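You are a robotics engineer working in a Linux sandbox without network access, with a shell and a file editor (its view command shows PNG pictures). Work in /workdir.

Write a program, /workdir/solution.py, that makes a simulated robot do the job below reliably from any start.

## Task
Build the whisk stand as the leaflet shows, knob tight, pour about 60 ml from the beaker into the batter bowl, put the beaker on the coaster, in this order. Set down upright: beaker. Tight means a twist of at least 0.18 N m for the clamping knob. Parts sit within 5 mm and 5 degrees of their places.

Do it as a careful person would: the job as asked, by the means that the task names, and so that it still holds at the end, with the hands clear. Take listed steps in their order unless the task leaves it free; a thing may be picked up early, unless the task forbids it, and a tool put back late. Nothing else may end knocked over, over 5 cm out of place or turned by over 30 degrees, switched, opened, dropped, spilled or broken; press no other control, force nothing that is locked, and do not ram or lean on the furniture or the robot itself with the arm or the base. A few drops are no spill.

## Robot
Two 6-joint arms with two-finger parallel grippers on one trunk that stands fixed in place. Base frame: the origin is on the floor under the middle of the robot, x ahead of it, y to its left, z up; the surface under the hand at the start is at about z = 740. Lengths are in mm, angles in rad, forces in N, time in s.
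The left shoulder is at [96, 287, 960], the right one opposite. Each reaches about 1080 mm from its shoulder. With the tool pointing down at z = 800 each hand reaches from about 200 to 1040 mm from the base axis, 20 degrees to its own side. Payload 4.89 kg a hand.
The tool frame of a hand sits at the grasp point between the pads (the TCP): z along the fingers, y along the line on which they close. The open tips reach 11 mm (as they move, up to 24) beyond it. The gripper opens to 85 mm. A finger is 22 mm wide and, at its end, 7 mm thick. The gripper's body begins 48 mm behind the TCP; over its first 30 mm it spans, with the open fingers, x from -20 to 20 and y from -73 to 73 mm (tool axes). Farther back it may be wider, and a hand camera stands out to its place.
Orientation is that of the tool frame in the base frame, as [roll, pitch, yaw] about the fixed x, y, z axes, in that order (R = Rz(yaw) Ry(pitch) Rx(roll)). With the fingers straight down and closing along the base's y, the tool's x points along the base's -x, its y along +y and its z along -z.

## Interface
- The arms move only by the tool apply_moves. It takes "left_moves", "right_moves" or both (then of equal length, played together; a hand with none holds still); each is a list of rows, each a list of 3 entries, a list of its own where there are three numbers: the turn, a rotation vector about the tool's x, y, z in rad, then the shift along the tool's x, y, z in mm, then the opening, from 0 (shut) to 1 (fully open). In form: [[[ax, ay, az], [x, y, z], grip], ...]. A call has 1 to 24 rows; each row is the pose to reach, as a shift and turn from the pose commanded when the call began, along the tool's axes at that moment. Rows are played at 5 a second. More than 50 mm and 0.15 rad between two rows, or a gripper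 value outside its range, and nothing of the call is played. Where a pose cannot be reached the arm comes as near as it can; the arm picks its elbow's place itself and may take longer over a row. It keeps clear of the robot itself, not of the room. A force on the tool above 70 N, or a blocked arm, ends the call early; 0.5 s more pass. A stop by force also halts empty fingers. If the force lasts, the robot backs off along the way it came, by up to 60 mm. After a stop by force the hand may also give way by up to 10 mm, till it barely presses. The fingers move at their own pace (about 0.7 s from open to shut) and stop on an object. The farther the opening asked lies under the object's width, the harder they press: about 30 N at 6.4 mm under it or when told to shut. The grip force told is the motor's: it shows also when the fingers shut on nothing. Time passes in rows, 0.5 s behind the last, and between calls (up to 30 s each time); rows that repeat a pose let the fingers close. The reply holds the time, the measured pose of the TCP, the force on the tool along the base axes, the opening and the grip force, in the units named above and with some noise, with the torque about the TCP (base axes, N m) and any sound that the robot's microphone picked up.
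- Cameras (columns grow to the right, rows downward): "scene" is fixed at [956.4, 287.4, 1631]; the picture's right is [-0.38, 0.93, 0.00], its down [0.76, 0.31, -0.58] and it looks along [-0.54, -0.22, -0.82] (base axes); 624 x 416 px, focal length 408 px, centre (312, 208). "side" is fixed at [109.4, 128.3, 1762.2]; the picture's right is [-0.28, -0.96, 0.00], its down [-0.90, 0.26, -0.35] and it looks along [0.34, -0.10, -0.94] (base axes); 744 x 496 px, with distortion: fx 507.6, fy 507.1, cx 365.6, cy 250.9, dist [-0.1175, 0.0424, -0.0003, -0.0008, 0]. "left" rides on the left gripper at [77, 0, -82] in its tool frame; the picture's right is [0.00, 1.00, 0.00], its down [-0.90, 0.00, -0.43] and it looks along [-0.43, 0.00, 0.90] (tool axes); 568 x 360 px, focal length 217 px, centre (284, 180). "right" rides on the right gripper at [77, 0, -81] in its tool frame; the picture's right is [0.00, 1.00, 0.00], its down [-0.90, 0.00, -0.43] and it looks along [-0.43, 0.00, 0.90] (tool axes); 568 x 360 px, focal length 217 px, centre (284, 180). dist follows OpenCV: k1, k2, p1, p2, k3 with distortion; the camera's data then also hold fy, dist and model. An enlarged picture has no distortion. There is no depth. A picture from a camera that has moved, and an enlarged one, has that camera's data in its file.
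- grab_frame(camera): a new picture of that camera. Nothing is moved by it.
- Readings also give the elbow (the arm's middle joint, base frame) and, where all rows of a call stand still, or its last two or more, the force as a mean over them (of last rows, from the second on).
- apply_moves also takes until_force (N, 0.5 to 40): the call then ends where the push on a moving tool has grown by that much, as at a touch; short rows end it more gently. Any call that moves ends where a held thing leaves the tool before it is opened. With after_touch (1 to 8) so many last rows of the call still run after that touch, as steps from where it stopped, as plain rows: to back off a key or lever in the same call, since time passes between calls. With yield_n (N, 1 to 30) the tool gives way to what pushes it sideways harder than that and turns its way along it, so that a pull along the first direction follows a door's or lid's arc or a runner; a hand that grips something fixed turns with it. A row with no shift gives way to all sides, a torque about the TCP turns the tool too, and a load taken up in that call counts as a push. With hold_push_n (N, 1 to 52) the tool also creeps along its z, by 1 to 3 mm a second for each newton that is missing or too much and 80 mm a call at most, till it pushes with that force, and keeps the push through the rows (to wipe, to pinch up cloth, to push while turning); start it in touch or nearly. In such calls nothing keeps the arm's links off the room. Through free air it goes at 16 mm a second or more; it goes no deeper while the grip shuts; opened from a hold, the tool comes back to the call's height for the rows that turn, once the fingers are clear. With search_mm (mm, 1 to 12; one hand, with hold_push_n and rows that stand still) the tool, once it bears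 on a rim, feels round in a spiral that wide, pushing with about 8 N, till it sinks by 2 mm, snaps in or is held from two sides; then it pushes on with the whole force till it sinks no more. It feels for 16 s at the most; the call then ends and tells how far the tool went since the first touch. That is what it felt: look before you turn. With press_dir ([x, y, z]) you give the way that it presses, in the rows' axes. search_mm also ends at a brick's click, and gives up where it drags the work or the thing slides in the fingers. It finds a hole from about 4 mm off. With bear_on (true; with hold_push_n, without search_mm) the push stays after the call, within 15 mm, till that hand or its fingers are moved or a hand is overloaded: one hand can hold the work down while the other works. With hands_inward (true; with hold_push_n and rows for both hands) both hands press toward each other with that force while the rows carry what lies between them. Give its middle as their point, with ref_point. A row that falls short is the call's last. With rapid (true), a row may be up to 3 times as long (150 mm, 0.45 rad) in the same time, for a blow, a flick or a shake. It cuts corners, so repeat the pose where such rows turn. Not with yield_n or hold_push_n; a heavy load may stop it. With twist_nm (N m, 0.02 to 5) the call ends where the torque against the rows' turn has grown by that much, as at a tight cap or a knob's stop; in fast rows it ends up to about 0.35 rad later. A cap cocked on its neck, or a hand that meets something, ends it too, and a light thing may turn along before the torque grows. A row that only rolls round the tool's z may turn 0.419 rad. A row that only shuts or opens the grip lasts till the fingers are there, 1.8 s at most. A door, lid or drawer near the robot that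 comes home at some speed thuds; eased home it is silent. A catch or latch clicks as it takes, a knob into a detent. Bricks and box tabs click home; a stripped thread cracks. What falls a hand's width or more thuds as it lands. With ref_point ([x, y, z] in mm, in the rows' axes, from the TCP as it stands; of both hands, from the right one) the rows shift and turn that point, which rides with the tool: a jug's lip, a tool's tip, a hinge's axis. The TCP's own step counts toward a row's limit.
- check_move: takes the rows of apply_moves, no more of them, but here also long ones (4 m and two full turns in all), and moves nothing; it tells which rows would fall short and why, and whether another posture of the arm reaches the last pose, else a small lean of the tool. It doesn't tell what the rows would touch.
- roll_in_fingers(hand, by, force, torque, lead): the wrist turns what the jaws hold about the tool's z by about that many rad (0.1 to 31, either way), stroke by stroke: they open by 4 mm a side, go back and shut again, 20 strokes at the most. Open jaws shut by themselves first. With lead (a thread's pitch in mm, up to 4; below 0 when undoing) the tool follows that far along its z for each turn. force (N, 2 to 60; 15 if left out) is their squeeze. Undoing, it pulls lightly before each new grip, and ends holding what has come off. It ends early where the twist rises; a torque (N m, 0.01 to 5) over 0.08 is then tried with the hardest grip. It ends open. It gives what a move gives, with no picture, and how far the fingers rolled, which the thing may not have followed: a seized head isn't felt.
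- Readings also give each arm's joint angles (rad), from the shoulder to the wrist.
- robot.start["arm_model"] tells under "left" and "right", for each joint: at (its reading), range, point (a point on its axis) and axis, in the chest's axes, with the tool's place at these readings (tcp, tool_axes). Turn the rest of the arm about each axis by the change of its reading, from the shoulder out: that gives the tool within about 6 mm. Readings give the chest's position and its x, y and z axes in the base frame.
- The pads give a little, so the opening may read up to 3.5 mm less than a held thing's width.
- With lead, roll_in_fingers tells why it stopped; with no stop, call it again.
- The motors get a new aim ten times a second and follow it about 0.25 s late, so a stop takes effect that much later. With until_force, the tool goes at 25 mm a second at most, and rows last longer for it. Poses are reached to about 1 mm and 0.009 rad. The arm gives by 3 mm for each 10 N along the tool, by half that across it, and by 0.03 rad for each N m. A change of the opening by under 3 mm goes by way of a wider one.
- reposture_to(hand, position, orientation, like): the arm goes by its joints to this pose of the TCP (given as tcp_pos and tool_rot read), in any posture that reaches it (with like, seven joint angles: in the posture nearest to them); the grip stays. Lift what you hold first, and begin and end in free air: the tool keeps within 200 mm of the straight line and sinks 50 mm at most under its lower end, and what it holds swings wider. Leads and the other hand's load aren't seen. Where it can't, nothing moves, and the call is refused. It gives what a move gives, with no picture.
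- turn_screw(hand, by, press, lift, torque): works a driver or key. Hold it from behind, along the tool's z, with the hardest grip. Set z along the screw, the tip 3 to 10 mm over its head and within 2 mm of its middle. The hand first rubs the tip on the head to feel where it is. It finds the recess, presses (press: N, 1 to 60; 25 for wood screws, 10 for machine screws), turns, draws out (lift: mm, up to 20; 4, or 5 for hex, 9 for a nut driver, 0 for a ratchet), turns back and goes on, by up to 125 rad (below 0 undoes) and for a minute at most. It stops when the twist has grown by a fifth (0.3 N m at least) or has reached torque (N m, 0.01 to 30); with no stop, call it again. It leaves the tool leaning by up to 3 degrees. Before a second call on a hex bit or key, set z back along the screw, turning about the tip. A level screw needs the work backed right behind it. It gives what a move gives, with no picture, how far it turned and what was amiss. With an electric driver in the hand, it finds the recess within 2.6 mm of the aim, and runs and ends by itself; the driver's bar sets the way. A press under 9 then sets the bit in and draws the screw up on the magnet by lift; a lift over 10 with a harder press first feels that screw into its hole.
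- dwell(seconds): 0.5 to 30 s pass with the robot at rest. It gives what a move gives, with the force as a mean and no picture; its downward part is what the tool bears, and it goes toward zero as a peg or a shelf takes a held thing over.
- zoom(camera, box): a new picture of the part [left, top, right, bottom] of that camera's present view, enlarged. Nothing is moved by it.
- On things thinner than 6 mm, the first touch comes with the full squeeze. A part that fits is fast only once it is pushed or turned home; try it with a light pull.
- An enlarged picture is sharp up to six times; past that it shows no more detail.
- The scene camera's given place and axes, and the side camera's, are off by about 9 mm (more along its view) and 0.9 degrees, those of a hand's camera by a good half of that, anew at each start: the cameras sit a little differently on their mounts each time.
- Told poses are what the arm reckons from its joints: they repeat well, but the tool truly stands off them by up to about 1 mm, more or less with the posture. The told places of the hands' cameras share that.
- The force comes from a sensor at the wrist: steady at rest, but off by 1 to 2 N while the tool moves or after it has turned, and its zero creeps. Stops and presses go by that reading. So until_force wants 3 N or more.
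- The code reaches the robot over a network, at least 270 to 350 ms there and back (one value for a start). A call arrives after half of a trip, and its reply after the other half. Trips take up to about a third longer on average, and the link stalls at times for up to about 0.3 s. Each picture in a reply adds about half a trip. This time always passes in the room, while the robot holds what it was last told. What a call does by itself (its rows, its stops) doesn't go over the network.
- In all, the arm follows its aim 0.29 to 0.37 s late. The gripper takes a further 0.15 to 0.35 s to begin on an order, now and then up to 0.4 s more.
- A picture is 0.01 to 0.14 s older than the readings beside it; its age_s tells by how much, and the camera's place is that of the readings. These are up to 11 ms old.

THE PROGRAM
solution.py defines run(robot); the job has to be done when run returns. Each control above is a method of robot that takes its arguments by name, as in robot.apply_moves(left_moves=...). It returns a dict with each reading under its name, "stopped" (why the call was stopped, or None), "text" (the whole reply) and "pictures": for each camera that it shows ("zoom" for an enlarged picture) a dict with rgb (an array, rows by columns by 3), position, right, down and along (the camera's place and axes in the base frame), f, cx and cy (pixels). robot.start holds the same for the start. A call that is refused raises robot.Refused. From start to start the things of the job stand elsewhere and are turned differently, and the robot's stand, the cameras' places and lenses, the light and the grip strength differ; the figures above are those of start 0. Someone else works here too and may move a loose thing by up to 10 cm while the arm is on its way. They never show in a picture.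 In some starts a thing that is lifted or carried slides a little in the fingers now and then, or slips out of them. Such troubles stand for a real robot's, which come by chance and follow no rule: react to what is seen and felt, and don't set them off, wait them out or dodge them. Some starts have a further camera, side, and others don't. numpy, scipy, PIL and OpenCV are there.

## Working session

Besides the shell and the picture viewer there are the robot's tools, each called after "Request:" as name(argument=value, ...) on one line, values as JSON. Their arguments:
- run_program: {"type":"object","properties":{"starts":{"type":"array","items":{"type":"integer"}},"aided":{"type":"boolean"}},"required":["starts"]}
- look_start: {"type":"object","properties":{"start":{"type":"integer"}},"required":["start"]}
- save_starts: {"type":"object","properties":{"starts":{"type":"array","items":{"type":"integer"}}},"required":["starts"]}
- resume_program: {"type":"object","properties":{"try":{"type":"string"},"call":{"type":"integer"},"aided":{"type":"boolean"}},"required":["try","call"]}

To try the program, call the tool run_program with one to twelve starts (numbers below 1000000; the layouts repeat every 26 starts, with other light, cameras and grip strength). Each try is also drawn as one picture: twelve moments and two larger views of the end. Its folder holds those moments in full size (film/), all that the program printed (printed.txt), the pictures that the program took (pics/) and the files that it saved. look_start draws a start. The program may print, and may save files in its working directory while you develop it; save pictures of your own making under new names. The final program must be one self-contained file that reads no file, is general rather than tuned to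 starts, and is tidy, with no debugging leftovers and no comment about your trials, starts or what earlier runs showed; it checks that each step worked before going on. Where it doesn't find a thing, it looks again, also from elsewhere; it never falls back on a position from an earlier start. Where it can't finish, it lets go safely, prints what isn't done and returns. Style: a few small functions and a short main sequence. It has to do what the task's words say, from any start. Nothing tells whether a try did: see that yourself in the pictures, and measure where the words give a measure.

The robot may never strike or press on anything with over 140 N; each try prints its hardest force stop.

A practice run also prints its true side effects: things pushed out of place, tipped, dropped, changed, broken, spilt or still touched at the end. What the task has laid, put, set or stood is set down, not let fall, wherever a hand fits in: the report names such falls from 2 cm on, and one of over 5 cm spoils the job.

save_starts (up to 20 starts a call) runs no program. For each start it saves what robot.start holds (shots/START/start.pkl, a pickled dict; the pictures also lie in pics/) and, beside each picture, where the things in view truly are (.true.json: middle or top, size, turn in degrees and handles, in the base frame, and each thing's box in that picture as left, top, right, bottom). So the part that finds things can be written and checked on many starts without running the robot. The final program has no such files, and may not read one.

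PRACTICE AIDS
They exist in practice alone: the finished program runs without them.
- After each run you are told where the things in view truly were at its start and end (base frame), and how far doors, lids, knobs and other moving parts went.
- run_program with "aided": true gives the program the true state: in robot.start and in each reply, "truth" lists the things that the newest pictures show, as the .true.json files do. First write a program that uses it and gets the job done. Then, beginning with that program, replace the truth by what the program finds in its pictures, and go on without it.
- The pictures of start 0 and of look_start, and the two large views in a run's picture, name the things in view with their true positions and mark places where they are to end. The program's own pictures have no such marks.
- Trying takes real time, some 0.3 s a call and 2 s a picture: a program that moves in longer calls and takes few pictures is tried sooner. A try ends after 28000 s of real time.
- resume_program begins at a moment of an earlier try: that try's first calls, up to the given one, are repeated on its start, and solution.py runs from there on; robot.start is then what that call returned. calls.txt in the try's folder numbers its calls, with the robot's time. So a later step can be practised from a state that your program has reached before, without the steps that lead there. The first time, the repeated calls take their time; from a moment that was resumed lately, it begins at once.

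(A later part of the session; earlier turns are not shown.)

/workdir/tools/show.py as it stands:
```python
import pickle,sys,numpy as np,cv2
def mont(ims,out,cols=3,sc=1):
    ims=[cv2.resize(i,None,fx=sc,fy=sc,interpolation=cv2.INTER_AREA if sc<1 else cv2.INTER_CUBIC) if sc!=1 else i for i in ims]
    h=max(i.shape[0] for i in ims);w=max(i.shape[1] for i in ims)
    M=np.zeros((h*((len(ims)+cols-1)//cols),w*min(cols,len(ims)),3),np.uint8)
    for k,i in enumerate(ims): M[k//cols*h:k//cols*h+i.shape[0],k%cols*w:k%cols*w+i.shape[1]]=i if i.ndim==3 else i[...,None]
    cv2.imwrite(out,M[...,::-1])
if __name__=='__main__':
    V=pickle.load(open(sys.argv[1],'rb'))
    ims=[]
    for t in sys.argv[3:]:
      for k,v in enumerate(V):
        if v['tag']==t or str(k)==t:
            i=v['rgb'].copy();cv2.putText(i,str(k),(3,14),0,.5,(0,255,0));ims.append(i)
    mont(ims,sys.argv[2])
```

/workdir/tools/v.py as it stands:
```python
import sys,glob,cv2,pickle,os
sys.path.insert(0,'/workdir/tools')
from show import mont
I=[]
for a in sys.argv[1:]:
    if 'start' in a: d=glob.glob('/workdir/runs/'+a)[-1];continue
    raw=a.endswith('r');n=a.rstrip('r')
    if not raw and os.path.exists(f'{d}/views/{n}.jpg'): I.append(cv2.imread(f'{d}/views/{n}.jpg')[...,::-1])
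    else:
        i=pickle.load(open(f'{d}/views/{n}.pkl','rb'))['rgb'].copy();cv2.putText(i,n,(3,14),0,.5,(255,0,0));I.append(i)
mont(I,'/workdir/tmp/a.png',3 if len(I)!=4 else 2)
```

View /workdir/runs/024_start1/film.png

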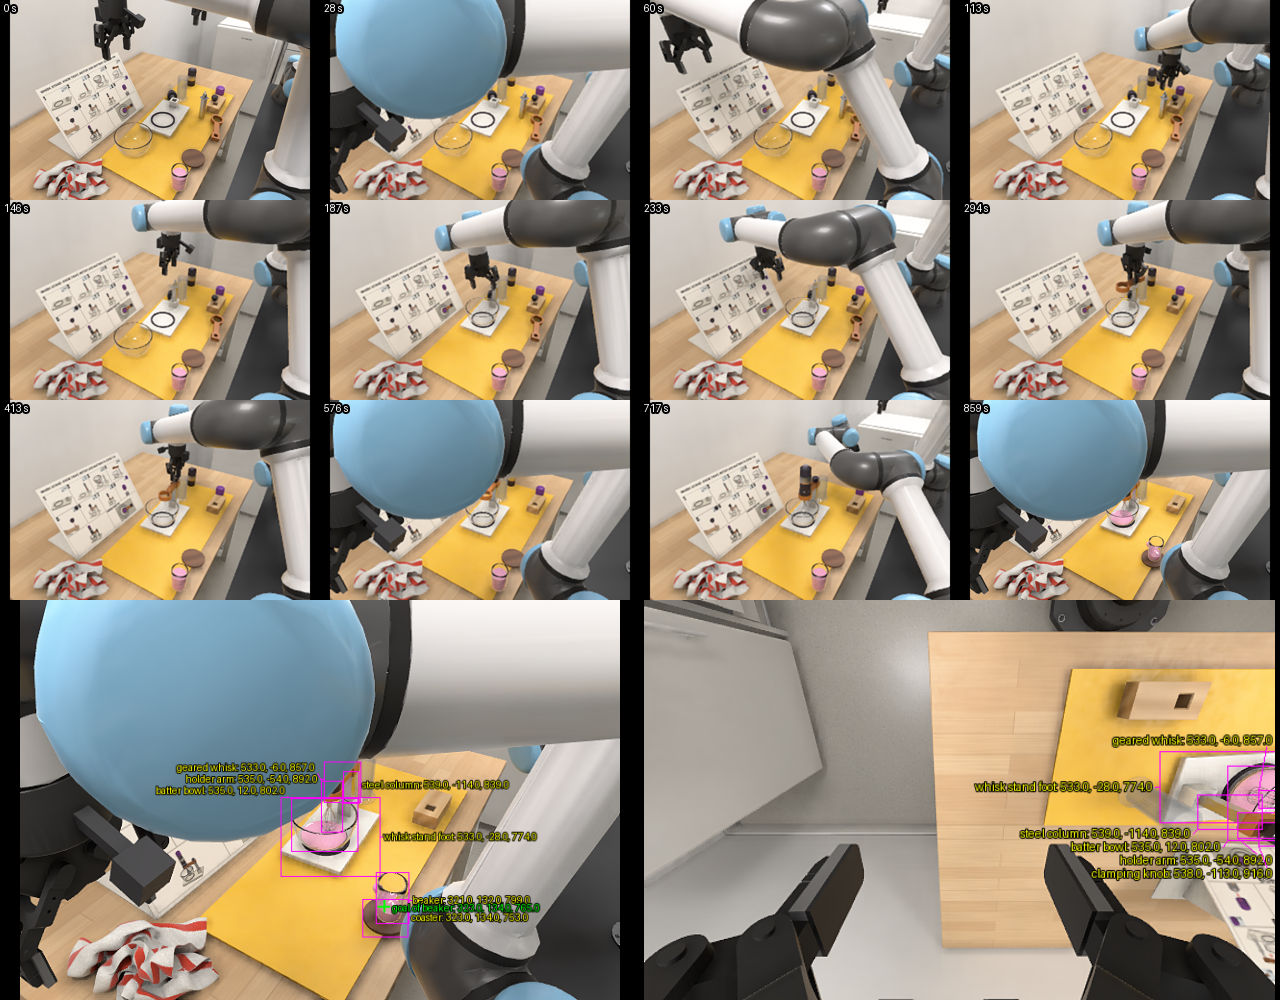

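```bash
cd /workdir && for s in 1 2 5 14; do echo == $s; grep -E -B2 ">> check_hold" runs/024_start$s/log.txt | grep -v "^--" | awk '/fit/{match($0,/like [0-9.]+/);l=l" "substr($0,RSTART+5,4);match($0,/v\[[0-9]+\]/);v=substr($0,RSTART,RLENGTH)} /check_hold/{match($0,/err.*yaw/);print $6,v,l,substr($0,RSTART,RLENGTH-3);l=""}'; done; python3 tools/v.py 024_start2 182 187 190 197r 198r 217
```

```text
== 1
column v[38]  0.66 0.66 err [ 0.7  -0.52 -0.85] tilt 0.4/0 
column v[41]  0.65 0.65 err [ 1.36  0.35 -1.09] tilt 0.3/0 
bowl v[60]  0.40 0.67 err [-1.76 -0.93 -0.44] tilt 1.7/1 
bowl v[63]  0.69 0.70 err [-1.62 -0.53 -0.5 ] tilt 0.5/2 
holder v[122]  0.67 0.70 err [ 0.7  -0.28  1.56] tilt 0.1/0 
holder v[125]  0.66 0.68 err [ 0.02 -0.37  1.33] tilt 0.0/0 
knob v[143]  0.19 0.20 err [1.02 0.66 1.02] tilt 0.3/0 
knob v[146]  0.28 0.26 err [0.83 0.76 0.84] tilt 0.2/0 
whisk v[186]  0.61 0.61 err [-0.9  -0.49  0.4 ] tilt 0.2/0 
whisk v[189]  0.63 0.63 err [-0.27 -0.66  0.55] tilt 0.5/0 
motor v[210]  0.59 0.63 err [-0.3  -0.18  1.14] tilt 0.2/0 
motor v[213]  0.63 0.68 err [0.05 0.02 0.98] tilt 0.1/0 
battery v[237]  0.27 0.42 err [ 0.06 -0.1   1.34] tilt 1.2/2 
battery v[240]  0.42 0.42 err [ 0.51 -0.24  0.43] tilt 0.0/1 
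beaker v[261]  0.27 0.34 err [0.77 1.49 0.64] tilt 2.8/0 
beaker v[265]  0.35 0.39 err [-0.05  0.32  1.83] tilt 0.3/3 
beaker v[268]  0.23 0.32 err [ 1.63 -0.04 -0.08] tilt 1.1/4 
beaker v[271]  0.31 0.33 err [ 1.28 -0.22  0.91] tilt 0.3/4 
== 2
column v[37]  0.63 0.65 err [ 0.74 -1.06 -0.15] tilt 0.1/0 
column v[40]  0.64 0.64 err [-0.15 -1.03 -0.32] tilt 0.3/0 
bowl v[59]  0.22 0.66 err [-1.64 -1.48  0.49] tilt 1.3/1 
bowl v[62]  0.68 0.71 err [-2.6  -1.    0.82] tilt 0.2/1 
holder v[103]  0.69 0.69 err [-0.79  0.4   1.04] tilt 0.2/0 
holder v[106]  0.70 0.70 err [-0.38 -0.23  0.93] tilt 0.4/1 
knob v[137]  0.27 0.28 err [-0.74  0.5   1.17] tilt 0.3/0 
knob v[140]  0.28 0.29 err [-1.01 -0.08  1.54] tilt 0.3/0 
whisk v[163]  0.45 0.72 err [ 0.73 -0.67  1.28] tilt 4.1/4 
whisk v[166]  0.72 0.73 err [ 0.21 -0.63  2.2 ] tilt 0.5/1 
motor v[187]  0.11 0.11 err [ 1.09 -0.39 26.52] tilt 0.2/1 
motor v[190]  0.04 0.09 err [-1.57  0.6  29.17] tilt 4.2/1 
motor v[197]  0.06 0.08 err [ 10.3  -11.24  28.97] tilt 2.3/42 
motor v[217]  0.09 0.11 err [-2.73 -0.04 46.19] tilt 0.1/2 
motor v[274]  0.70 0.69 err [ 0.8  -1.43  0.23] tilt 0.1/1 
== 5
column v[40]  0.66 0.66 err [ 0.81  0.2  -0.25] tilt 0.4/0 
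column v[43]  0.63 0.63 err [ 0.47 -0.08 -0.4 ] tilt 0.1/0 
bowl v[63]  0.36 0.69 err [-1.58 -1.13 -1.44] tilt 0.8/2 
bowl v[66]  0.68 0.67 err [-1.54 -1.53 -1.68] tilt 0.2/1 
holder v[99]  0.68 0.69 err [-0.52  0.78  0.83] tilt 0.3/0 
holder v[102]  0.69 0.69 err [-0.53  0.83  0.33] tilt 0.2/0 
knob v[121]  0.23 0.29 err [-0.11  0.25  0.97] tilt 0.3/0 
knob v[124]  0.27 0.27 err [0.63 0.23 1.3 ] tilt 0.3/0 
whisk v[147]  0.55 0.55 err [0.24 0.84 0.63] tilt 0.2/1 
whisk v[150]  0.57 0.57 err [ 0.39 -0.04  0.34] tilt 0.3/1 
motor v[172]  0.63 0.66 err [-0.94  0.64  0.74] tilt 0.2/1 
motor v[175]  0.69 0.70 err [-0.31  0.59  0.63] tilt 0.1/0 
battery v[196]  0.45 0.45 err [0.01 0.15 0.52] tilt 0.1/0 
battery v[199]  0.46 0.46 err [-0.55  0.18  1.22] tilt 0.1/0 
beaker v[219]  0.23 0.29 err [-2.36  1.73  1.54] tilt 3.4/4 
beaker v[223]  0.15 0.27 err [-3.24  4.38  2.89] tilt 2.0/3 
beaker v[226]  0.30 0.32 err [-3.36 -2.92  3.04] tilt 0.2/1 
beaker v[229]  0.30 0.34 err [-2.87 -2.66  4.21] tilt 0.4/1 
== 14
column v[40]  0.32 0.33 err [-0.06  0.24 -0.04] tilt 0.2/0 
column v[43]  0.33 0.38 err [1.35 0.66 0.16] tilt 0.1/0 
bowl v[64]  0.42 0.67 err [-2.24  1.43 -0.83] tilt 1.1/1 
bowl v[67]  0.66 0.68 err [-0.98  0.72 -0.68] tilt 0.1/1 
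holder v[110]  0.57 0.71 err [1.36 0.73 4.2 ] tilt 0.1/4 
holder v[113]  0.63 0.76 err [0.55 0.12 4.54] tilt 0.3/4 
knob v[135]  0.28 0.29 err [ 0.66 -0.04  1.37] tilt 0.2/0 
knob v[138]  0.28 0.28 err [ 0.57 -0.54  1.26] tilt 0.4/0 
whisk v[163]  0.57 0.60 err [ 0.32 -1.05  0.24] tilt 0.1/1 
whisk v[166]  0.59 0.59 err [ 1.41 -1.07  0.45] tilt 0.3/0 
motor v[187]  0.67 0.71 err [ 0.17 -0.84  0.64] tilt 0.3/0 
motor v[190]  0.70 0.74 err [ 0.39 -0.31  1.38] tilt 0.3/0 
battery v[210]  0.11 0.42 err [0.73 0.01 0.14] tilt 0.1/0 
battery v[213]  0.44 0.45 err [ 0.17 -0.49  0.96] tilt 0.1/0 
beaker v[238]  0.13 0.34 err [0.4  0.99 1.83] tilt 0.8/1 
beaker v[242]  0.34 0.35 err [-0.54  1.27  0.93] tilt 0.1/0 
beaker v[246]  0.27 0.28 err [ 1.31 -1.33  1.55] tilt 0.3/0 
beaker v[249]  0.28 0.30 err [ 0.73 -1.28  2.09] tilt 0.1/0 
```

View /workdir/tmp/a.png

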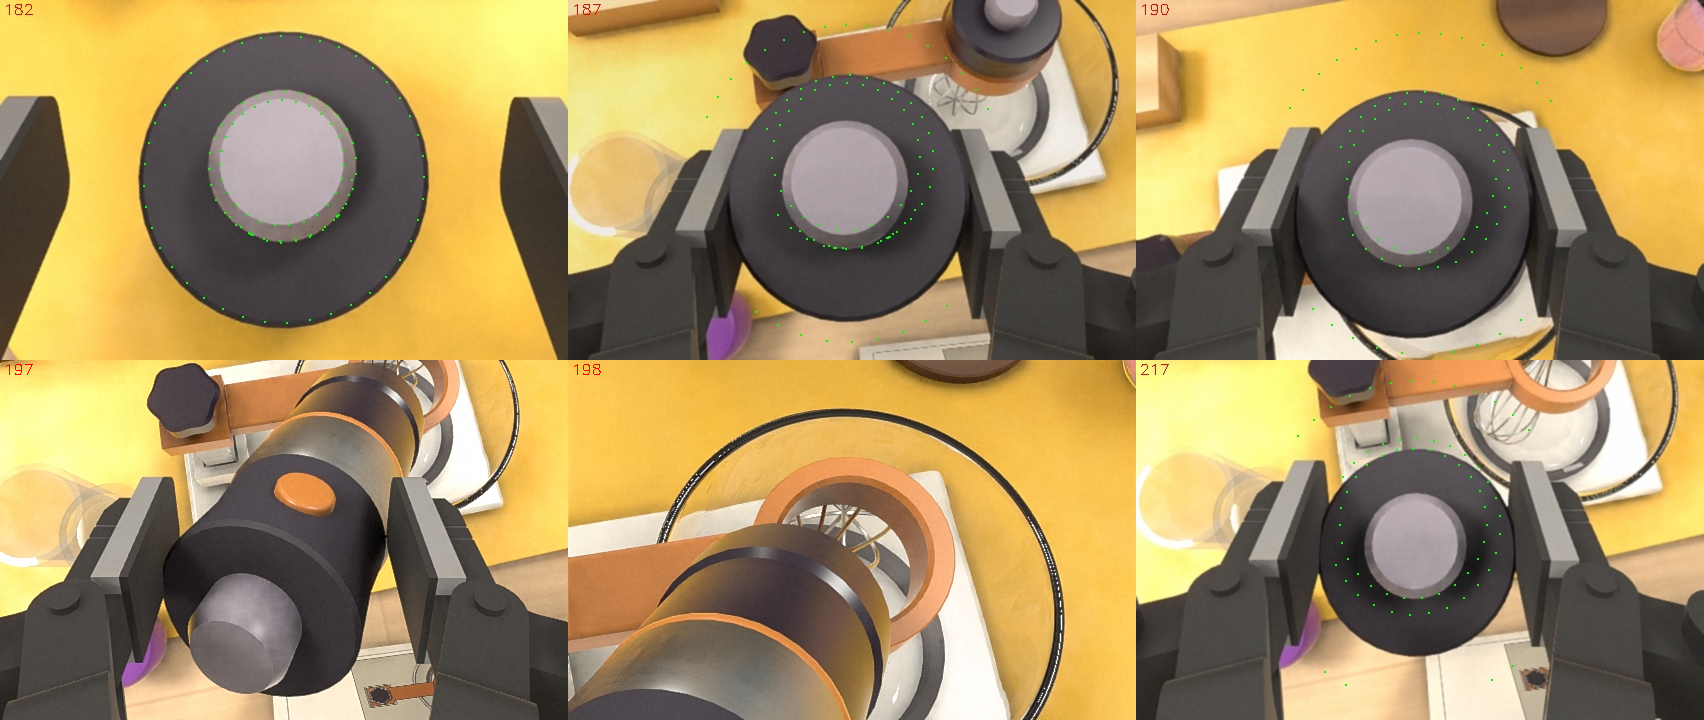

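```bash
cd /workdir && sed -n '/>> mount \[.column/,$p' runs/024_start14/log.txt | grep -v "g=85" | grep -v ">> \(fetch\|insert\|choose\|check_hold\)" | sed -e 's/stopped in row.*as much as was asked.*/STOP/' -e 's/apply //' -e 's/ yaw .*//' -e "s/{'until_force': /{/" -e 's/  */ /g' | cut -c1-190 | head -215
```

```text
>> mount ['column'] cpu 4.3 
 fit bowl v[55, 57] like 0.75 moved [ 0.56 -0.07 0.45 0.94 -0.07 -0.01] at [531.21 375.5 748.88] err [0.54 0.01 0.62] tilt 0.7/0
#58 179s l n=7 g=30 p=[560.6, 307.6, 870.8] F=[-0.1, -1.1, 0.0] M=[0.12, 0.01, 0.01] op=30.8 
 fit bowl v[55, 57, 59] like 0.70 moved [-0. 0.09 -0.03 -0.02 -0.13 0.07] at [531.29 375.58 748.84] err [0.54 0.1 0.59] tilt 0.6/0
#60 183s l n=4 g=30 {8} p=[559.7, 307.4, 825.6] F=[-0.1, 0.0, -0.8] M=[0.02, -0.02, 0.01] op=30.8 
#61 185s l n=2 g=0 p=[559.6, 307.6, 825.9] F=[-0.2, 1.7, 0.8] M=[0.01, 0.05, 0.0] op=5.5 
#62 187s l n=6 g=0 p=[559.2, 307.3, 855.9] F=[-0.3, 0.7, -3.2] M=[-0.28, -0.16, -0.02] op=5.5 
#63 192s l n=17 g=0 p=[625.0, 146.9, 880.8] F=[-2.6, -3.7, -2.3] M=[0.47, -0.5, -0.05] op=5.5 
 fit bowl v[64] like 0.42 moved [ 0.19 -0.13 0.7 0.12 0.04 -0.04] at [552.26 156.3 802.38] err [-2.85 0.9 0.13] tilt 0.3/1
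 fit bowl v[64] like 0.67 moved [ 0.85 -0.52 1.05 0.58 -0.85 0.53] at [553.23 157.29 801.43] err [-2.24 1.43 -0.83] tilt 1.1/1
 fit foot v[65] like 0.37 moved [-1.02 -0.49 0.28 0.07 0.01 0.13] at [511.02 116.9 748.27] err [ 0.02 -0.13 -0.73] tilt 0.1/0
#66 196s l n=4 g=0 p=[583.5, 147.2, 876.5] F=[-3.6, -3.4, -2.3] M=[0.46, -0.67, -0.03] op=5.5 
 fit bowl v[67] like 0.66 moved [-0.05 -0.41 0.12 0.06 -0.03 0.01] at [511.06 154.85 797.57] err [-0.98 0.72 -0.68] tilt 0.1/1
 fit bowl v[67] like 0.68 moved [-0. -1.48 -1.05 0.29 0.19 0.03] at [512.56 154.38 798.23] err [ 0.39 0.41 -0.02] tilt 0.4/1
#68 198s l n=4 g=0 {8} p=[582.7, 147.6, 855.2] F=[0.3, -0.1, -3.0] M=[-0.02, -0.14, -0.03] op=5.5 
#69 201s l n=8 g=0 {8} p=[584.1, 147.1, 841.6] F=[-0.1, 0.1, -1.7] M=[-0.03, -0.21, 0.03] op=5.5 STOP
>> lower ['left'] cpu 0.0 -0.9
#70 202s l n=2 g=24 p=[584.3, 147.2, 841.7] F=[0.0, 1.0, 0.5] M=[-0.14, -0.03, 0.03] op=24.9 
#71 204s l n=4 g=24 p=[583.9, 147.5, 896.8] F=[-0.3, 0.0, -1.1] M=[0.0, -0.04, -0.01] op=24.9 
 fit bowl v[73, 75] like 0.79 moved [ 2.33 -1.09 0. 0. 0. 0.02] at [513.13 154.19 764.32] err [ 1.05 -0.02 0.07] tilt 0.0/0
#76 214s l n=6 g=24 p=[585.7, 146.4, 888.3] F=[0.1, -0.2, -0.7] M=[0.04, 0.02, -0.01] op=24.9 
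 fit bowl v[73, 75, 77] like 0.66 moved [-0.21 0.18 -0.16 0.6 0.82 -0.06] at [512.38 154.77 764.16] err [ 0.84 0.16 -0.09] tilt 1.0/0
#78 219s l n=4 g=24 {8} p=[586.2, 146.4, 842.2] F=[-0.6, -0.3, 0.0] M=[0.05, -0.07, 0.0] op=24.9 
#79 221s l n=2 g=0 p=[586.3, 146.4, 842.4] F=[-0.2, -0.6, 0.5] M=[0.06, -0.07, -0.02] op=5.5 
#80 222s l n=3 g=0 p=[584.0, 147.0, 842.4] F=[0.9, -0.8, 2.8] M=[-0.04, -0.08, 0.0] op=5.5 
#81 224s l n=2 g=24 p=[583.8, 147.1, 842.1] F=[-0.4, -0.3, 0.9] M=[0.07, -0.08, -0.01] op=24.9 
#82 226s l n=4 g=24 p=[583.5, 147.2, 897.1] F=[-0.4, -0.1, 0.5] M=[0.03, -0.08, 0.01] op=24.9 
 fit bowl v[84, 86] like 0.76 moved [ 1.84 -0.59 0. 0. 0. -0. ] at [512.64 154.69 764.32] err [0.56 0.48 0.07] tilt 0.0/0
#87 236s l n=6 g=24 p=[584.7, 147.0, 888.6] F=[-0.1, 0.5, -0.5] M=[-0.05, -0.02, 0.02] op=24.0 
 fit bowl v[84, 86, 88] like 0.64 moved [-0.26 0.05 0.17 0.47 1. -0.04] at [511.71 155.05 764.49] err [0.29 0.53 0.24] tilt 1.1/0
#89 240s l n=4 g=24 {8} p=[585.2, 146.9, 842.6] F=[0.4, -1.4, 1.3] M=[0.18, 0.02, -0.06] op=24.0 
#90 242s l n=2 g=0 p=[585.2, 147.0, 842.6] F=[-0.3, -0.8, 1.6] M=[0.05, -0.09, -0.02] op=5.5 
#91 243s l n=2 g=0 p=[583.3, 147.7, 842.4] F=[0.2, -0.4, 0.9] M=[0.03, -0.06, 0.01] op=5.5 
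#92 245s l n=2 g=24 p=[583.4, 147.7, 842.4] F=[0.3, -0.5, 0.8] M=[0.05, -0.02, -0.01] op=24.9 
#93 247s l n=4 g=24 p=[583.3, 147.5, 897.9] F=[-0.3, 0.0, 0.4] M=[-0.03, -0.07, -0.01] op=24.9 
 fit bowl v[95, 97] like 0.73 moved [ 1.67 -0.15 0. 0. 0. -0. ] at [512.47 155.13 764.32] err [ 0.39 -0.08 0.07] tilt 0.0/0
>> check_seat ['left', 'bowl'] cpu 2.8 miss [ 1.67 -0.15 0. ]
>> mount ['bowl'] cpu 6.2 
 fit holder arm v[101, 103] like 0.63 moved [ 0.28 -0.2 -0.22 0.16 0.38 -0.01] at [303.81 20.59 748.92] err [ 0.4 -0.02 0.88] tilt 0.5/0
#104 276s r n=6 g=60 p=[305.8, 23.6, 822.1] F=[1.7, 2.8, -1.2] M=[-0.39, 0.23, -0.02] op=60.5 
 fit holder arm v[101, 103, 105] like 0.69 moved [ 0.15 0.04 0. -0.07 -0.34 -0.03] at [303.99 20.63 748.83] err [0.54 0.02 0.88] tilt 0.2/0
#106 280s r n=4 g=60 {8} p=[305.3, 23.5, 775.8] F=[0.2, -1.0, 0.2] M=[0.15, 0.03, -0.01] op=60.5 
#107 282s r n=2 g=0 p=[305.2, 23.5, 775.7] F=[0.3, -1.0, -0.2] M=[0.13, 0.08, 0.0] op=34.1 
#108 285s r n=7 g=0 p=[304.9, 22.8, 806.5] F=[0.8, 0.5, -0.6] M=[-0.1, 0.13, -0.02] op=34.1 
#109 288s r n=13 g=0 p=[539.9, 61.5, 973.9] F=[-0.6, -0.1, 0.2] M=[-0.02, -0.08, -0.01] op=34.1 
 fit holder arm v[110] like 0.57 moved [-0.24 -0.97 -0.15 -0.01 0.02 -0.01] at [540.79 58.63 947.18] err [1.36 0.73 4.2 ] tilt 0.1/4
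 fit holder arm v[110] like 0.71 moved [-0.59 -1.07 0.65 -0.03 3.52 -0.04] at [540.88 58.35 946.58] err [ 1.41 0.95 -0.09] tilt 3.5/4
 fit column v[111] like 0.43 moved [ 0.37 -1.1 -0.04 0.04 -0.05 0.3 ] at [512.51 29.84 764.59] err [ 1.45 -0.21 0.59] tilt 0.1/0
#112 292s r n=4 g=0 p=[511.7, 32.7, 966.4] F=[-0.3, -0.4, -0.1] M=[0.02, -0.03, 0.0] op=34.1 
 fit holder arm v[113] like 0.63 moved [-0.11 -0.16 0.4 -0.01 0.05 0.01] at [512.92 30.09 939.27] err [0.55 0.12 4.54] tilt 0.3/4
 fit holder arm v[113] like 0.76 moved [-0.69 -0.14 1.53 0. 3.7 -0.1 ] at [512.91 30.02 938.34] err [ 0.42 0.59 -0.24] tilt 3.4/4
#114 295s r n=4 g=0 {8} p=[511.4, 32.2, 945.4] F=[0.0, -0.4, -0.4] M=[0.04, 0.0, 0.01] op=34.1 
#115 299s r n=16 g=0 {8} p=[511.3, 33.2, 911.6] F=[-0.2, -0.1, 0.7] M=[0.15, 0.01, -0.07] op=34.1 STOP
>> lower ['right'] cpu 0.0 -0.1
#116 301s r n=2 g=54 p=[511.3, 33.2, 911.6] F=[0.7, 0.3, -0.4] M=[-0.05, 0.11, -0.01] op=54.3 
#117 303s r n=4 g=54 p=[511.4, 33.4, 966.7] F=[-0.1, 0.5, -0.6] M=[-0.08, -0.01, -0.01] op=54.3 
 fit holder arm v[119, 121] like 0.47 moved [-0.05 0.49 0.58 -0. -0. -0.08] at [512.29 30.24 885.17] err [1.27 0.33 4.17] tilt 0.0/3
>> check_seat ['right', 'holder arm'] cpu 0.7 miss [-0.13 0.49 0.58]
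>> mount ['holder arm'] cpu 5.0 
 fit knob v[125, 127] like 0.50 moved [-1.21 0.92 1.1 0.92 1.23 -1.67] at [ 375.85 -109.17 785.46] err [-0.08 0.87 0.96] tilt 0.4/0
#128 330s l n=6 g=57 p=[375.0, -110.0, 864.2] F=[9.5, 8.8, 0.0] M=[-1.24, 1.21, -0.13] op=56.8 
 fit knob v[125, 127, 129] like 0.34 moved [-0.04 -0.05 0.02 -0.12 -0.13 0.05] at [ 375.84 -109.25 785.48] err [-0.12 0.82 0.98] tilt 0.3/0
#130 334s l n=4 g=57 {8} p=[376.2, -109.4, 818.8] F=[-0.1, 0.0, 0.4] M=[0.02, 0.01, 0.02] op=56.8 
#131 336s l n=2 g=0 p=[376.2, -109.4, 818.9] F=[0.0, 0.1, 0.2] M=[0.03, 0.01, 0.01] op=28.4 
#132 339s l n=7 g=0 p=[376.6, -109.5, 849.3] F=[0.0, 0.3, -0.9] M=[0.01, 0.0, -0.02] op=28.4 
#133 345s l n=24 g=0 p=[537.3, 54.1, 979.2] F=[-9.6, -9.2, 0.8] M=[1.29, -1.21, 0.14] op=28.4 
#134 346s l n=3 g=0 p=[540.1, 58.0, 980.2] F=[-10.1, -9.2, 0.7] M=[1.3, -1.28, 0.15] op=28.4 
 fit knob v[135] like 0.28 moved [-0.16 -0.38 -0.09 0. -0.01 -0. ] at [540.53 57.92 946.87] err [ 0.66 -0.04 1.37] tilt 0.2/0
 fit knob v[135] like 0.29 moved [-0.86 -0.44 0.7 0.01 -0.32 0. ] at [540.59 58.71 946.07] err [0.72 0.68 0.57] tilt 0.1/0
 fit column v[136] like 0.36 moved [-0.23 0.7 -0.01 0.02 -0.02 -0.75] at [512.3 30.57 764.58] err [1.22 0.49 0.58] tilt 0.1/0
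#137 350s l n=4 g=0 p=[511.8, 30.1, 973.2] F=[-8.7, -9.2, 2.0] M=[1.35, -1.09, 0.15] op=28.4 
 fit knob v[138] like 0.28 moved [-0.23 -0.1 0.12 0. -0.03 0. ] at [512.5 30.52 939.76] err [ 0.57 -0.54 1.26] tilt 0.4/0
 fit knob v[138] like 0.28 moved [-0.3 -0.37 0.34 0. -0.23 0. ] at [512.76 30.66 939.54] err [ 0.83 -0.45 1.04] tilt 0.5/0
#139 353s l n=4 g=0 {8} p=[512.2, 30.2, 952.3] F=[-0.8, -0.2, -1.1] M=[-0.02, -0.12, 0.0] op=28.4 
#140 355s l n=9 g=0 {8} p=[512.0, 29.6, 946.0] F=[0.4, 0.0, 1.7] M=[-0.07, 0.15, 0.03] op=28.4 STOP
>> lower ['left'] cpu 0.0 8.0
#141 421s roll_ l n= g=-1 {'hand': 'left', 'by': 25, 'lead': 1.25, 'torque': 0.3} p=[511.6, 31.2, 943.0] F=[13.6, 13.3, -1.8] M=[-1.82, 1.74, -0.22] op=43.6 fingers rolled: 20.42 | strokes: 
#142 488s roll_ l n= g=-1 {'hand': 'left', 'by': 25, 'lead': 1.25, 'torque': 0.3} p=[512.1, 32.0, 940.7] F=[13.1, 13.3, -2.0] M=[-1.83, 1.66, -0.22] op=43.6 fingers rolled: 15.708 | strokes:
#143 513s roll_ l n= g=-1 {'hand': 'left', 'by': 25, 'lead': 1.25, 'torque': 0.3} p=[511.0, 31.2, 940.3] F=[9.6, 9.6, -1.8] M=[-1.31, 1.21, -0.14] op=43.6 fingers rolled: 1.815 | strokes: 3 
>> tighten ['left'] cpu 0.1 
#144 515s l n=2 g=51 p=[511.0, 31.3, 940.3] F=[9.1, 9.6, -1.7] M=[-1.31, 1.15, -0.14] op=50.8 
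#145 517s l n=4 g=51 p=[511.5, 31.8, 995.5] F=[9.1, 9.5, -1.5] M=[-1.31, 1.17, -0.14] op=50.8 
 fit knob v[147, 149] like 0.35 moved [-0.5 0.15 -0.5 0. 0. 29.98] at [511.66 30.51 904.08] err [0.76 0.57 0.58] tilt 0.0/0
>> check_seat ['left', 'knob'] cpu 0.6 miss [-0.48 0.1 -0.5 ]
>> mount ['knob'] cpu 3.9 
 fit whisk v[153, 155] like 0.51 moved [-1.89 -2.44 -0.13 0.58 -2.31 -1.26] at [477.97 -52.12 763.99] err [ 0.96 -0.03 -0.34] tilt 85.1/85
#156 550s r n=7 g=78 p=[580.2, -155.1, 831.9] F=[4.0, -1.0, 0.8] M=[0.1, 0.34, 0.16] op=78.3 
 fit whisk v[153, 155, 157] like 0.49 moved [-0.18 -0.24 -0.07 -0.01 0. 0.23] at [477.57 -52.58 763.91] err [ 0.78 -0.27 -0.41] tilt 85.1/85
#158 554s r n=4 g=78 {8} p=[580.5, -155.0, 787.0] F=[-0.4, -0.1, -1.0] M=[0.07, 0.01, -0.03] op=78.3 
#159 557s r n=2 g=0 p=[580.6, -155.1, 787.0] F=[0.1, 0.3, -0.9] M=[0.03, 0.05, 0.01] op=51.9 
#160 559s r n=7 g=0 p=[580.3, -155.0, 817.3] F=[-0.1, 0.1, -1.7] M=[0.03, 0.03, 0.0] op=51.9 
#161 565s r n=24 g=0 p=[573.7, -27.1, 1090.4] F=[-0.5, 1.9, -2.2] M=[-0.18, -0.07, -0.01] op=51.7 
#162 570s r n=17 g=0 p=[533.4, 100.2, 1084.0] F=[-0.6, 3.8, -3.3] M=[-0.21, -0.17, -0.2] op=51.7 
 fit whisk v[163] like 0.57 moved [ 0.62 -0.44 0.71 -0.05 -0.09 0.05] at [539.22 108.8 936.24] err [ 0.32 -1.05 0.24] tilt 0.1/1
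 fit whisk v[163] like 0.60 moved [ 0.28 -0.51 1.46 -0.09 0.18 0.09] at [539.22 108.95 935.95] err [ 0.57 -0.63 -0.05] tilt 0.4/1
 fit holder arm v[164] like 0.56 moved [-0.58 -1.7 -0.24 -0. -0.01 -1.15] at [510.51 28.54 884.93] err [-0.31 -1.36 1.93] tilt 0.0/0
#165 573s r n=4 g=0 p=[505.1, 127.8, 1077.0] F=[-0.8, 2.9, -2.8] M=[-0.17, -0.16, -0.18] op=51.7 
 fit whisk v[166] like 0.59 moved [-0.15 -0.14 -0.04 -0.05 0.03 0.05] at [511.48 137.27 929.46] err [ 1.41 -1.07 0.45] tilt 0.3/0
 fit whisk v[166] like 0.59 moved [-0.24 -0.16 0.14 -0.1 0.21 0.1 ] at [511.23 137.13 929.39] err [ 1.37 -1.05 0.39] tilt 0.2/0
#167 576s r n=4 g=0 {8} p=[504.5, 128.4, 1057.0] F=[-0.7, -0.3, -1.0] M=[0.03, -0.08, -0.04] op=51.7 
#168 582s r n=24 g=0 {8} p=[505.1, 128.5, 989.4] F=[0.2, 0.7, -0.7] M=[-0.08, 0.04, -0.02] op=51.7 
#169 588s r n=24 g=0 {8} p=[504.7, 129.3, 928.3] F=[0.4, -0.4, 0.8] M=[0.03, -0.07, -0.01] op=51.7 STOP
>> lower ['right'] cpu 0.0 -2.2
#170 589s r n=2 g=72 p=[504.8, 129.2, 928.4] F=[0.3, -0.9, -0.4] M=[0.11, 0.01, 0.07] op=71.5 
#171 591s r n=4 g=72 p=[504.9, 129.2, 983.4] F=[-0.1, -0.2, -0.4] M=[0.05, -0.04, -0.01] op=71.5 
 fit whisk v[173, 175] like 0.56 moved [ 0.92 1.46 -2.89 -0. -0. -0.01] at [511.76 138.19 780.04] err [0.78 0.2 0.04] tilt 0.0/1
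>> check_seat ['right', 'whisk'] cpu 0.7 miss [ 0.92 1.46 -2.89]
>> mount ['whisk'] cpu 5.6 
 fit motor v[178, 180] like 0.58 moved [ 0.21 -0.24 -0.17 0.3 0. 0. ] at [ 448.2 -176.32 748.57] err [ 1.15 -0.55 0.57] tilt 0.2/0
#181 616s r n=8 g=74 p=[451.9, -179.6, 855.1] F=[0.4, -4.7, 1.8] M=[0.41, -0.12, -0.4] op=74.4 
 fit motor v[178, 180, 182] like 0.72 moved [ 0. -0.02 0.03 -0.03 0. -0. ] at [ 448.19 -176.37 748.6 ] err [ 1.16 -0.56 0.6 ] tilt 0.1/0
#183 621s r n=4 g=74 {8} p=[451.7, -179.3, 808.4] F=[-0.4, 0.5, 0.6] M=[-0.08, -0.11, 0.03] op=74.4 
#184 623s r n=2 g=0 p=[451.9, -179.3, 808.6] F=[-0.4, 0.6, 1.0] M=[-0.13, -0.14, 0.01] op=48.8 
#185 626s r n=7 g=0 p=[452.3, -178.9, 838.8] F=[-0.6, 0.7, -4.1] M=[-0.03, 0.0, 0.01] op=48.8 
#186 632s r n=24 g=0 p=[426.4, 48.9, 1027.5] F=[2.3, 1.3, -3.2] M=[-0.11, 0.18, 0.18] op=48.8 
 fit motor v[187] like 0.67 moved [ 0.55 0.32 0.34 0.07 -0.12 0.07] at [426.93 54.1 967.64] err [ 0.17 -0.84 0.64] tilt 0.3/0
 fit motor v[187] like 0.71 moved [1.61 0.23 0.94 0.13 1.27 0.14] at [426.89 56.63 967.97] err [0.15 0.33 0.96] tilt 1.3/0
 fit whisk v[188] like 0.71 moved [ 0.31 1.21 -0.17 -0.01 -0.01 -0. ] at [512.08 139.39 779.87] err [ 1.09 1.41 -0.13] tilt 0.0/1
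#189 636s r n=8 g=0 p=[511.5, 134.2, 1021.2] F=[3.1, 1.0, -4.3] M=[0.04, 0.27, 0.27] op=48.8 
 fit motor v[190] like 0.70 moved [0.19 0.07 0.14 0.01 0.04 0.01] at [512.73 139.64 961.38] err [ 0.39 -0.31 1.38] tilt 0.3/0
 fit motor v[190] like 0.74 moved [1.16 0.05 0.8 0.03 1.42 0.03] at [512.83 142.12 961.62] err [0.43 0.83 1.61] tilt 1.3/0
#191 639s r n=4 g=0 {8} p=[510.5, 133.4, 999.3] F=[-0.3, -0.1, -2.8] M=[-0.03, -0.03, -0.01] op=48.8 
#192 642s r n=10 g=0 {8} p=[511.0, 134.1, 984.8] F=[0.3, -0.1, -0.7] M=[-0.16, -0.03, 0.0] op=48.8 heard: snap | STOP
>> lower ['right'] cpu 0.0 1.1
#193 644s r n=7 g=0 {28} p=[511.0, 135.3, 983.9] F=[-0.4, 0.0, 1.3] M=[0.16, 0.04, 0.01] op=48.8 STOP
>> lower ['right'] cpu 0.0 0.3
#194 646s r n=2 g=68 p=[511.0, 135.2, 982.8] F=[-0.2, 0.1, 0.0] M=[0.0, -0.02, -0.02] op=68.0 
#195 648s r n=4 g=68 p=[510.2, 136.2, 1038.1] F=[-0.5, -0.4, -0.1] M=[0.05, -0.05, -0.06] op=68.0 
 fit motor v[197, 199] like 0.65 moved [-0.13 1.59 0.63 -0. 0. 0.01] at [511.94 141. 924.5 ] err [ 0.86 -0.03 0.5 ] tilt 0.0/1
>> check_seat ['right', 'motor'] cpu 0.6 miss [-0.13 1.59 0.63]
>> mount ['motor'] cpu 7.4 
 fit battery v[201, 203] like 0.53 moved [ 0.12 -0.54 0.57 -0.22 0.7 0.12] at [ 643.37 -200.91 745.96] err [ 0.34 -0. 0.87] tilt 13.4/13
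#204 669s r n=6 g=73 p=[652.0, -200.9, 825.7] F=[-3.1, -0.3, -0.1] M=[0.0, -0.38, 0.05] op=73.3 
 fit battery v[201, 203, 205] like 0.52 moved [ 0.01 -0.03 0.04 -0.04 -0.03 0. ] at [ 643.39 -200.95 745.99] err [ 0.35 -0.03 0.91] tilt 13.4/13
#206 673s r n=4 g=73 {8} p=[651.6, -201.2, 780.8] F=[-0.1, -0.6, 0.7] M=[0.08, -0.05, -0.02] op=73.3 
#207 676s r n=2 g=0 p=[651.7, -201.2, 781.0] F=[0.6, -0.9, 0.1] M=[0.12, 0.05, -0.03] op=46.0 
#208 678s r n=7 g=0 p=[650.9, -201.1, 810.7] F=[0.4, -1.2, -1.6] M=[0.18, 0.06, -0.05] op=46.0 
#209 683s r n=18 g=0 p=[553.6, 140.7, 1105.3] F=[-1.3, 0.4, -1.3] M=[-0.07, -0.17, 0.01] op=46.0 
 fit battery v[210] like 0.11 moved [-0.03 -0.41 0.02 0.01 -0. -0. ] at [ 553.64 140.4 1069.3 ] err [0.81 0.43 2.8 ] tilt 0.4/0
 fit battery v[210] like 0.42 moved [ 0.31 -0.7 2.67 0.07 -0.24 -0. ] at [ 553.63 140.03 1066.65] err [0.73 0.01 0.14] tilt 0.1/0
 fit motor v[211] like 0.59 moved [-0.15 -0.14 0.25 -0.08 0.09 0. ] at [511.69 140.79 924.75] err [ 0.7 -0.17 0.75] tilt 0.1/1
#212 686s r n=4 g=0 p=[512.2, 141.4, 1100.0] F=[-0.6, 0.8, -1.3] M=[-0.1, -0.08, 0.01] op=46.0 
 fit battery v[213] like 0.44 moved [ 0.25 -0.05 -0.11 0.01 0.03 -0. ] at [ 512.08 140.49 1061.46] err [ 0.17 -0.49 0.96] tilt 0.1/0
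 fit battery v[213] like 0.45 moved [ 0.15 0.06 -0.09 0.04 0.23 -0. ] at [ 512.02 140.56 1061.44] err [ 0.16 -0.37 0.94] tilt 0.3/0
#214 689s r n=4 g=0 {8} p=[511.8, 142.0, 1079.2] F=[0.0, 0.2, -1.1] M=[-0.04, 0.0, 0.02] op=46.0 
#215 691s r n=10 g=0 {8} p=[511.4, 142.1, 1067.2] F=[-0.9, -0.7, -2.1] M=[0.06, -0.1, -0.03] op=46.0 STOP
>> lower ['right'] cpu 0.0 3.9
#216 694s r n=8 g=0 {28} p=[512.5, 143.2, 1061.7] F=[0.2, 2.6, 25.1] M=[-0.17, 0.03, 0.01] op=46.0 heard: snap
>> lower ['right'] cpu 0.0 -1.6
#217 697s r n=2 g=67 p=[512.3, 143.2, 1062.9] F=[0.1, 0.2, 0.0] M=[-0.03, 0.01, 0.0] op=67.1 
#218 699s r n=4 g=67 p=[512.4, 141.8, 1103.4] F=[0.5, 0.4, 0.6] M=[-0.06, 0.07, -0.01] op=67.1 
 fit battery v[220, 222] like 0.58 moved [ 0.3 1.5 -0.5 -0. -0. 0. ] at [ 512.15 142.42 1024.25] err [ 0.19 -0.58 0.75] tilt 0.0/1
>> check_seat ['right', 'battery'] cpu 0.5 miss [ 0.3 1.5 -0.5]
>> mount ['battery'] cpu 5.4 
>> flatten_coaster [] cpu 0.0 
 fit beaker v[227, 229] like 0.53 moved [ 0.31 0.38 -2.02 0.35 0.72 -0. ] at [357.99 448.26 749.3 ] err [0.78 0.33 0.8 ] tilt 0.3/0
#230 735s l n=8 g=79 p=[357.5, 448.4, 856.3] F=[-0.5, -1.0, -0.3] M=[0.11, -0.04, -0.09] op=79.2 
 fit beaker v[227, 229, 231] like 0.44 moved [ 0.14 -0.28 0.03 -0.25 0.02 -0. ] at [358.12 447.79 749.33] err [0.93 0.05 0.83] tilt 0.5/0
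#232 739s l n=4 g=79 {8} p=[358.1, 447.9, 811.7] F=[0.3, 1.0, -0.1] M=[-0.07, 0.06, 0.09] op=79.2 
#233 742s l n=2 g=0 p=[358.0, 447.8, 811.7] F=[0.6, 0.9, 0.2] M=[-0.08, 0.07, 0.13] op=52.4 
#234 744s l n=6 g=0 p=[358.0, 448.1, 841.5] F=[0.5, 0.0, -3.2] M=[0.12, 0.14, 0.03] op=52.4 
#235 752s l n=24 g=0 p=[608.6, 453.0, 1130.0] F=[4.1, 4.3, -1.8] M=[-0.36, 0.31, -0.16] op=52.4 
#236 758s l n=24 g=0 p=[460.5, 207.0, 1088.5] F=[10.0, 10.3, -1.1] M=[-0.74, 0.73, -1.43] op=52.4 
#237 760s l n=6 g=0 p=[461.8, 207.9, 922.3] F=[11.0, 10.9, -1.1] M=[-0.8, 0.8, -1.54] op=51.9 
 fit beaker v[238] like 0.13 moved [-0.08 0.08 -0.44 -0.02 0.01 0.03] at [461.73 207.59 860.27] err [ 0.77 -2.27 -2.23] tilt 0.1/1
 fit beaker v[238] like 0.34 moved [-1.15 0.01 -5.7 -0. -0.63 0. ] at [461.38 210.38 864.33] err [0.4 0.99 1.83] tilt 0.8/1
>> level [] cpu 0.0 v238 64.4
#239 766s l n=21 g=0 p=[463.9, 203.1, 924.6] F=[8.4, 9.3, -2.0] M=[-0.22, 0.24, 0.43] op=51.9 
#240 772s dwell r n= g=-1 {'seconds': 5} p=[406.3, -599.9, 1148.6] F=[2.3, 0.2, -0.2] M=[-0.05, 0.3, -0.01] op=85.1 
#241 777s l n=22 g=0 p=[461.2, 204.1, 917.4] F=[10.1, 10.6, -0.4] M=[-0.77, 0.75, -1.42] op=51.9 
 fit beaker v[242] like 0.34 moved [-0.02 -0.32 0.09 0.01 0.03 -0.01] at [460.35 207.19 859.43] err [-0.54 1.27 0.93] tilt 0.1/0
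 fit beaker v[242] like 0.35 moved [-0.1 -0.31 0.11 0.03 0.35 -0.03] at [460.31 207.43 859.5 ] err [-0.54 1.29 1. ] tilt 0.3/0
>> level [] cpu 0.0 v242 24.9
>> pour [] cpu 9.6 
#243 784s l n=24 g=0 p=[632.1, 233.8, 1180.0] F=[6.3, 6.5, 0.3] M=[-0.48, 0.62, -0.96] op=51.9 
#244 790s l n=24 g=0 p=[365.2, 280.3, 1179.9] F=[1.4, 0.6, -1.2] M=[-0.05, 0.13, 0.14] op=51.9 
#245 793s l n=9 g=0 p=[365.2, 278.9, 855.9] F=[1.3, 1.3, -0.7] M=[-0.18, 0.09, 0.14] op=51.9 
 fit beaker v[246] like 0.27 moved [-0.1 -0.56 -0.05 0.03 0.01 -0.05] at [366.18 275.57 798.05] err [ 1.31 -1.33 1.55] tilt 0.3/0
 fit beaker v[246] like 0.28 moved [-0.39 -0.56 0.05 0.09 0.29 -0.14] at [366.28 275.55 798.24] err [ 1.33 -1.14 1.73] tilt 0.5/0
 fit coaster v[247] like 0.48 moved [ 0.84 -0.51 0. 0.01 0.01 -0. ] at [339.04 247.96 748.63] err [ 0.65 -0.02 0.62] tilt 1.6/0
#248 796s l n=3 g=0 p=[337.4, 251.5, 849.6] F=[1.3, 1.7, -0.5] M=[-0.22, 0.12, 0.11] op=51.9 
 fit beaker v[249] like 0.28 moved [-0.12 -0.18 0.41 0.02 -0.02 -0.02] at [338.75 248.73 791.59] err [ 0.73 -1.28 2.09] tilt 0.1/0
 fit beaker v[249] like 0.30 moved [-0.21 -0.36 0.79 -0. -0.57 -0.01] at [338.87 249.64 791.39] err [ 0.88 -0.77 1.89] tilt 0.5/0
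#250 799s l n=4 g=0 {8} p=[337.4, 250.7, 828.3] F=[-0.7, -0.5, -1.0] M=[0.02, -0.09, -0.07] op=51.9 
#251 801s l n=9 g=0 {8} p=[337.9, 250.6, 816.1] F=[1.4, -2.0, 1.2] M=[0.05, 0.11, 0.13] op=52.4 STOP
>> lower ['left'] cpu 0.0 1.5
#252 803s l n=2 g=73 p=[337.8, 250.6, 816.2] F=[1.0, -0.9, 0.0] M=[0.06, 0.09, 0.1] op=73.3 
#253 805s l n=4 g=73 p=[337.7, 250.7, 870.8] F=[0.6, 0.2, -0.7] M=[0.06, 0.04, 0.04] op=73.3 
 fit beaker v[255, 257] like 0.53 moved [ 0.36 -0.07 1.39 -0. -0. -0. ] at [339.22 248.03 758.01] err [ 1.22 -1.01 1.51] tilt 0.0/0
>> check_seat ['left', 'beaker'] cpu 0.5 miss [ 0.36 -0.07 1.39]
>> mount ['beaker'] cpu 2.2 
end 822.6 cpu 104.560699758
```

```bash
cd /workdir && python3 tools/v.py 024_start14 129 135 149 238 242 246 024_start5 219 223 024_start1 265 
```

```text
(no output)
```

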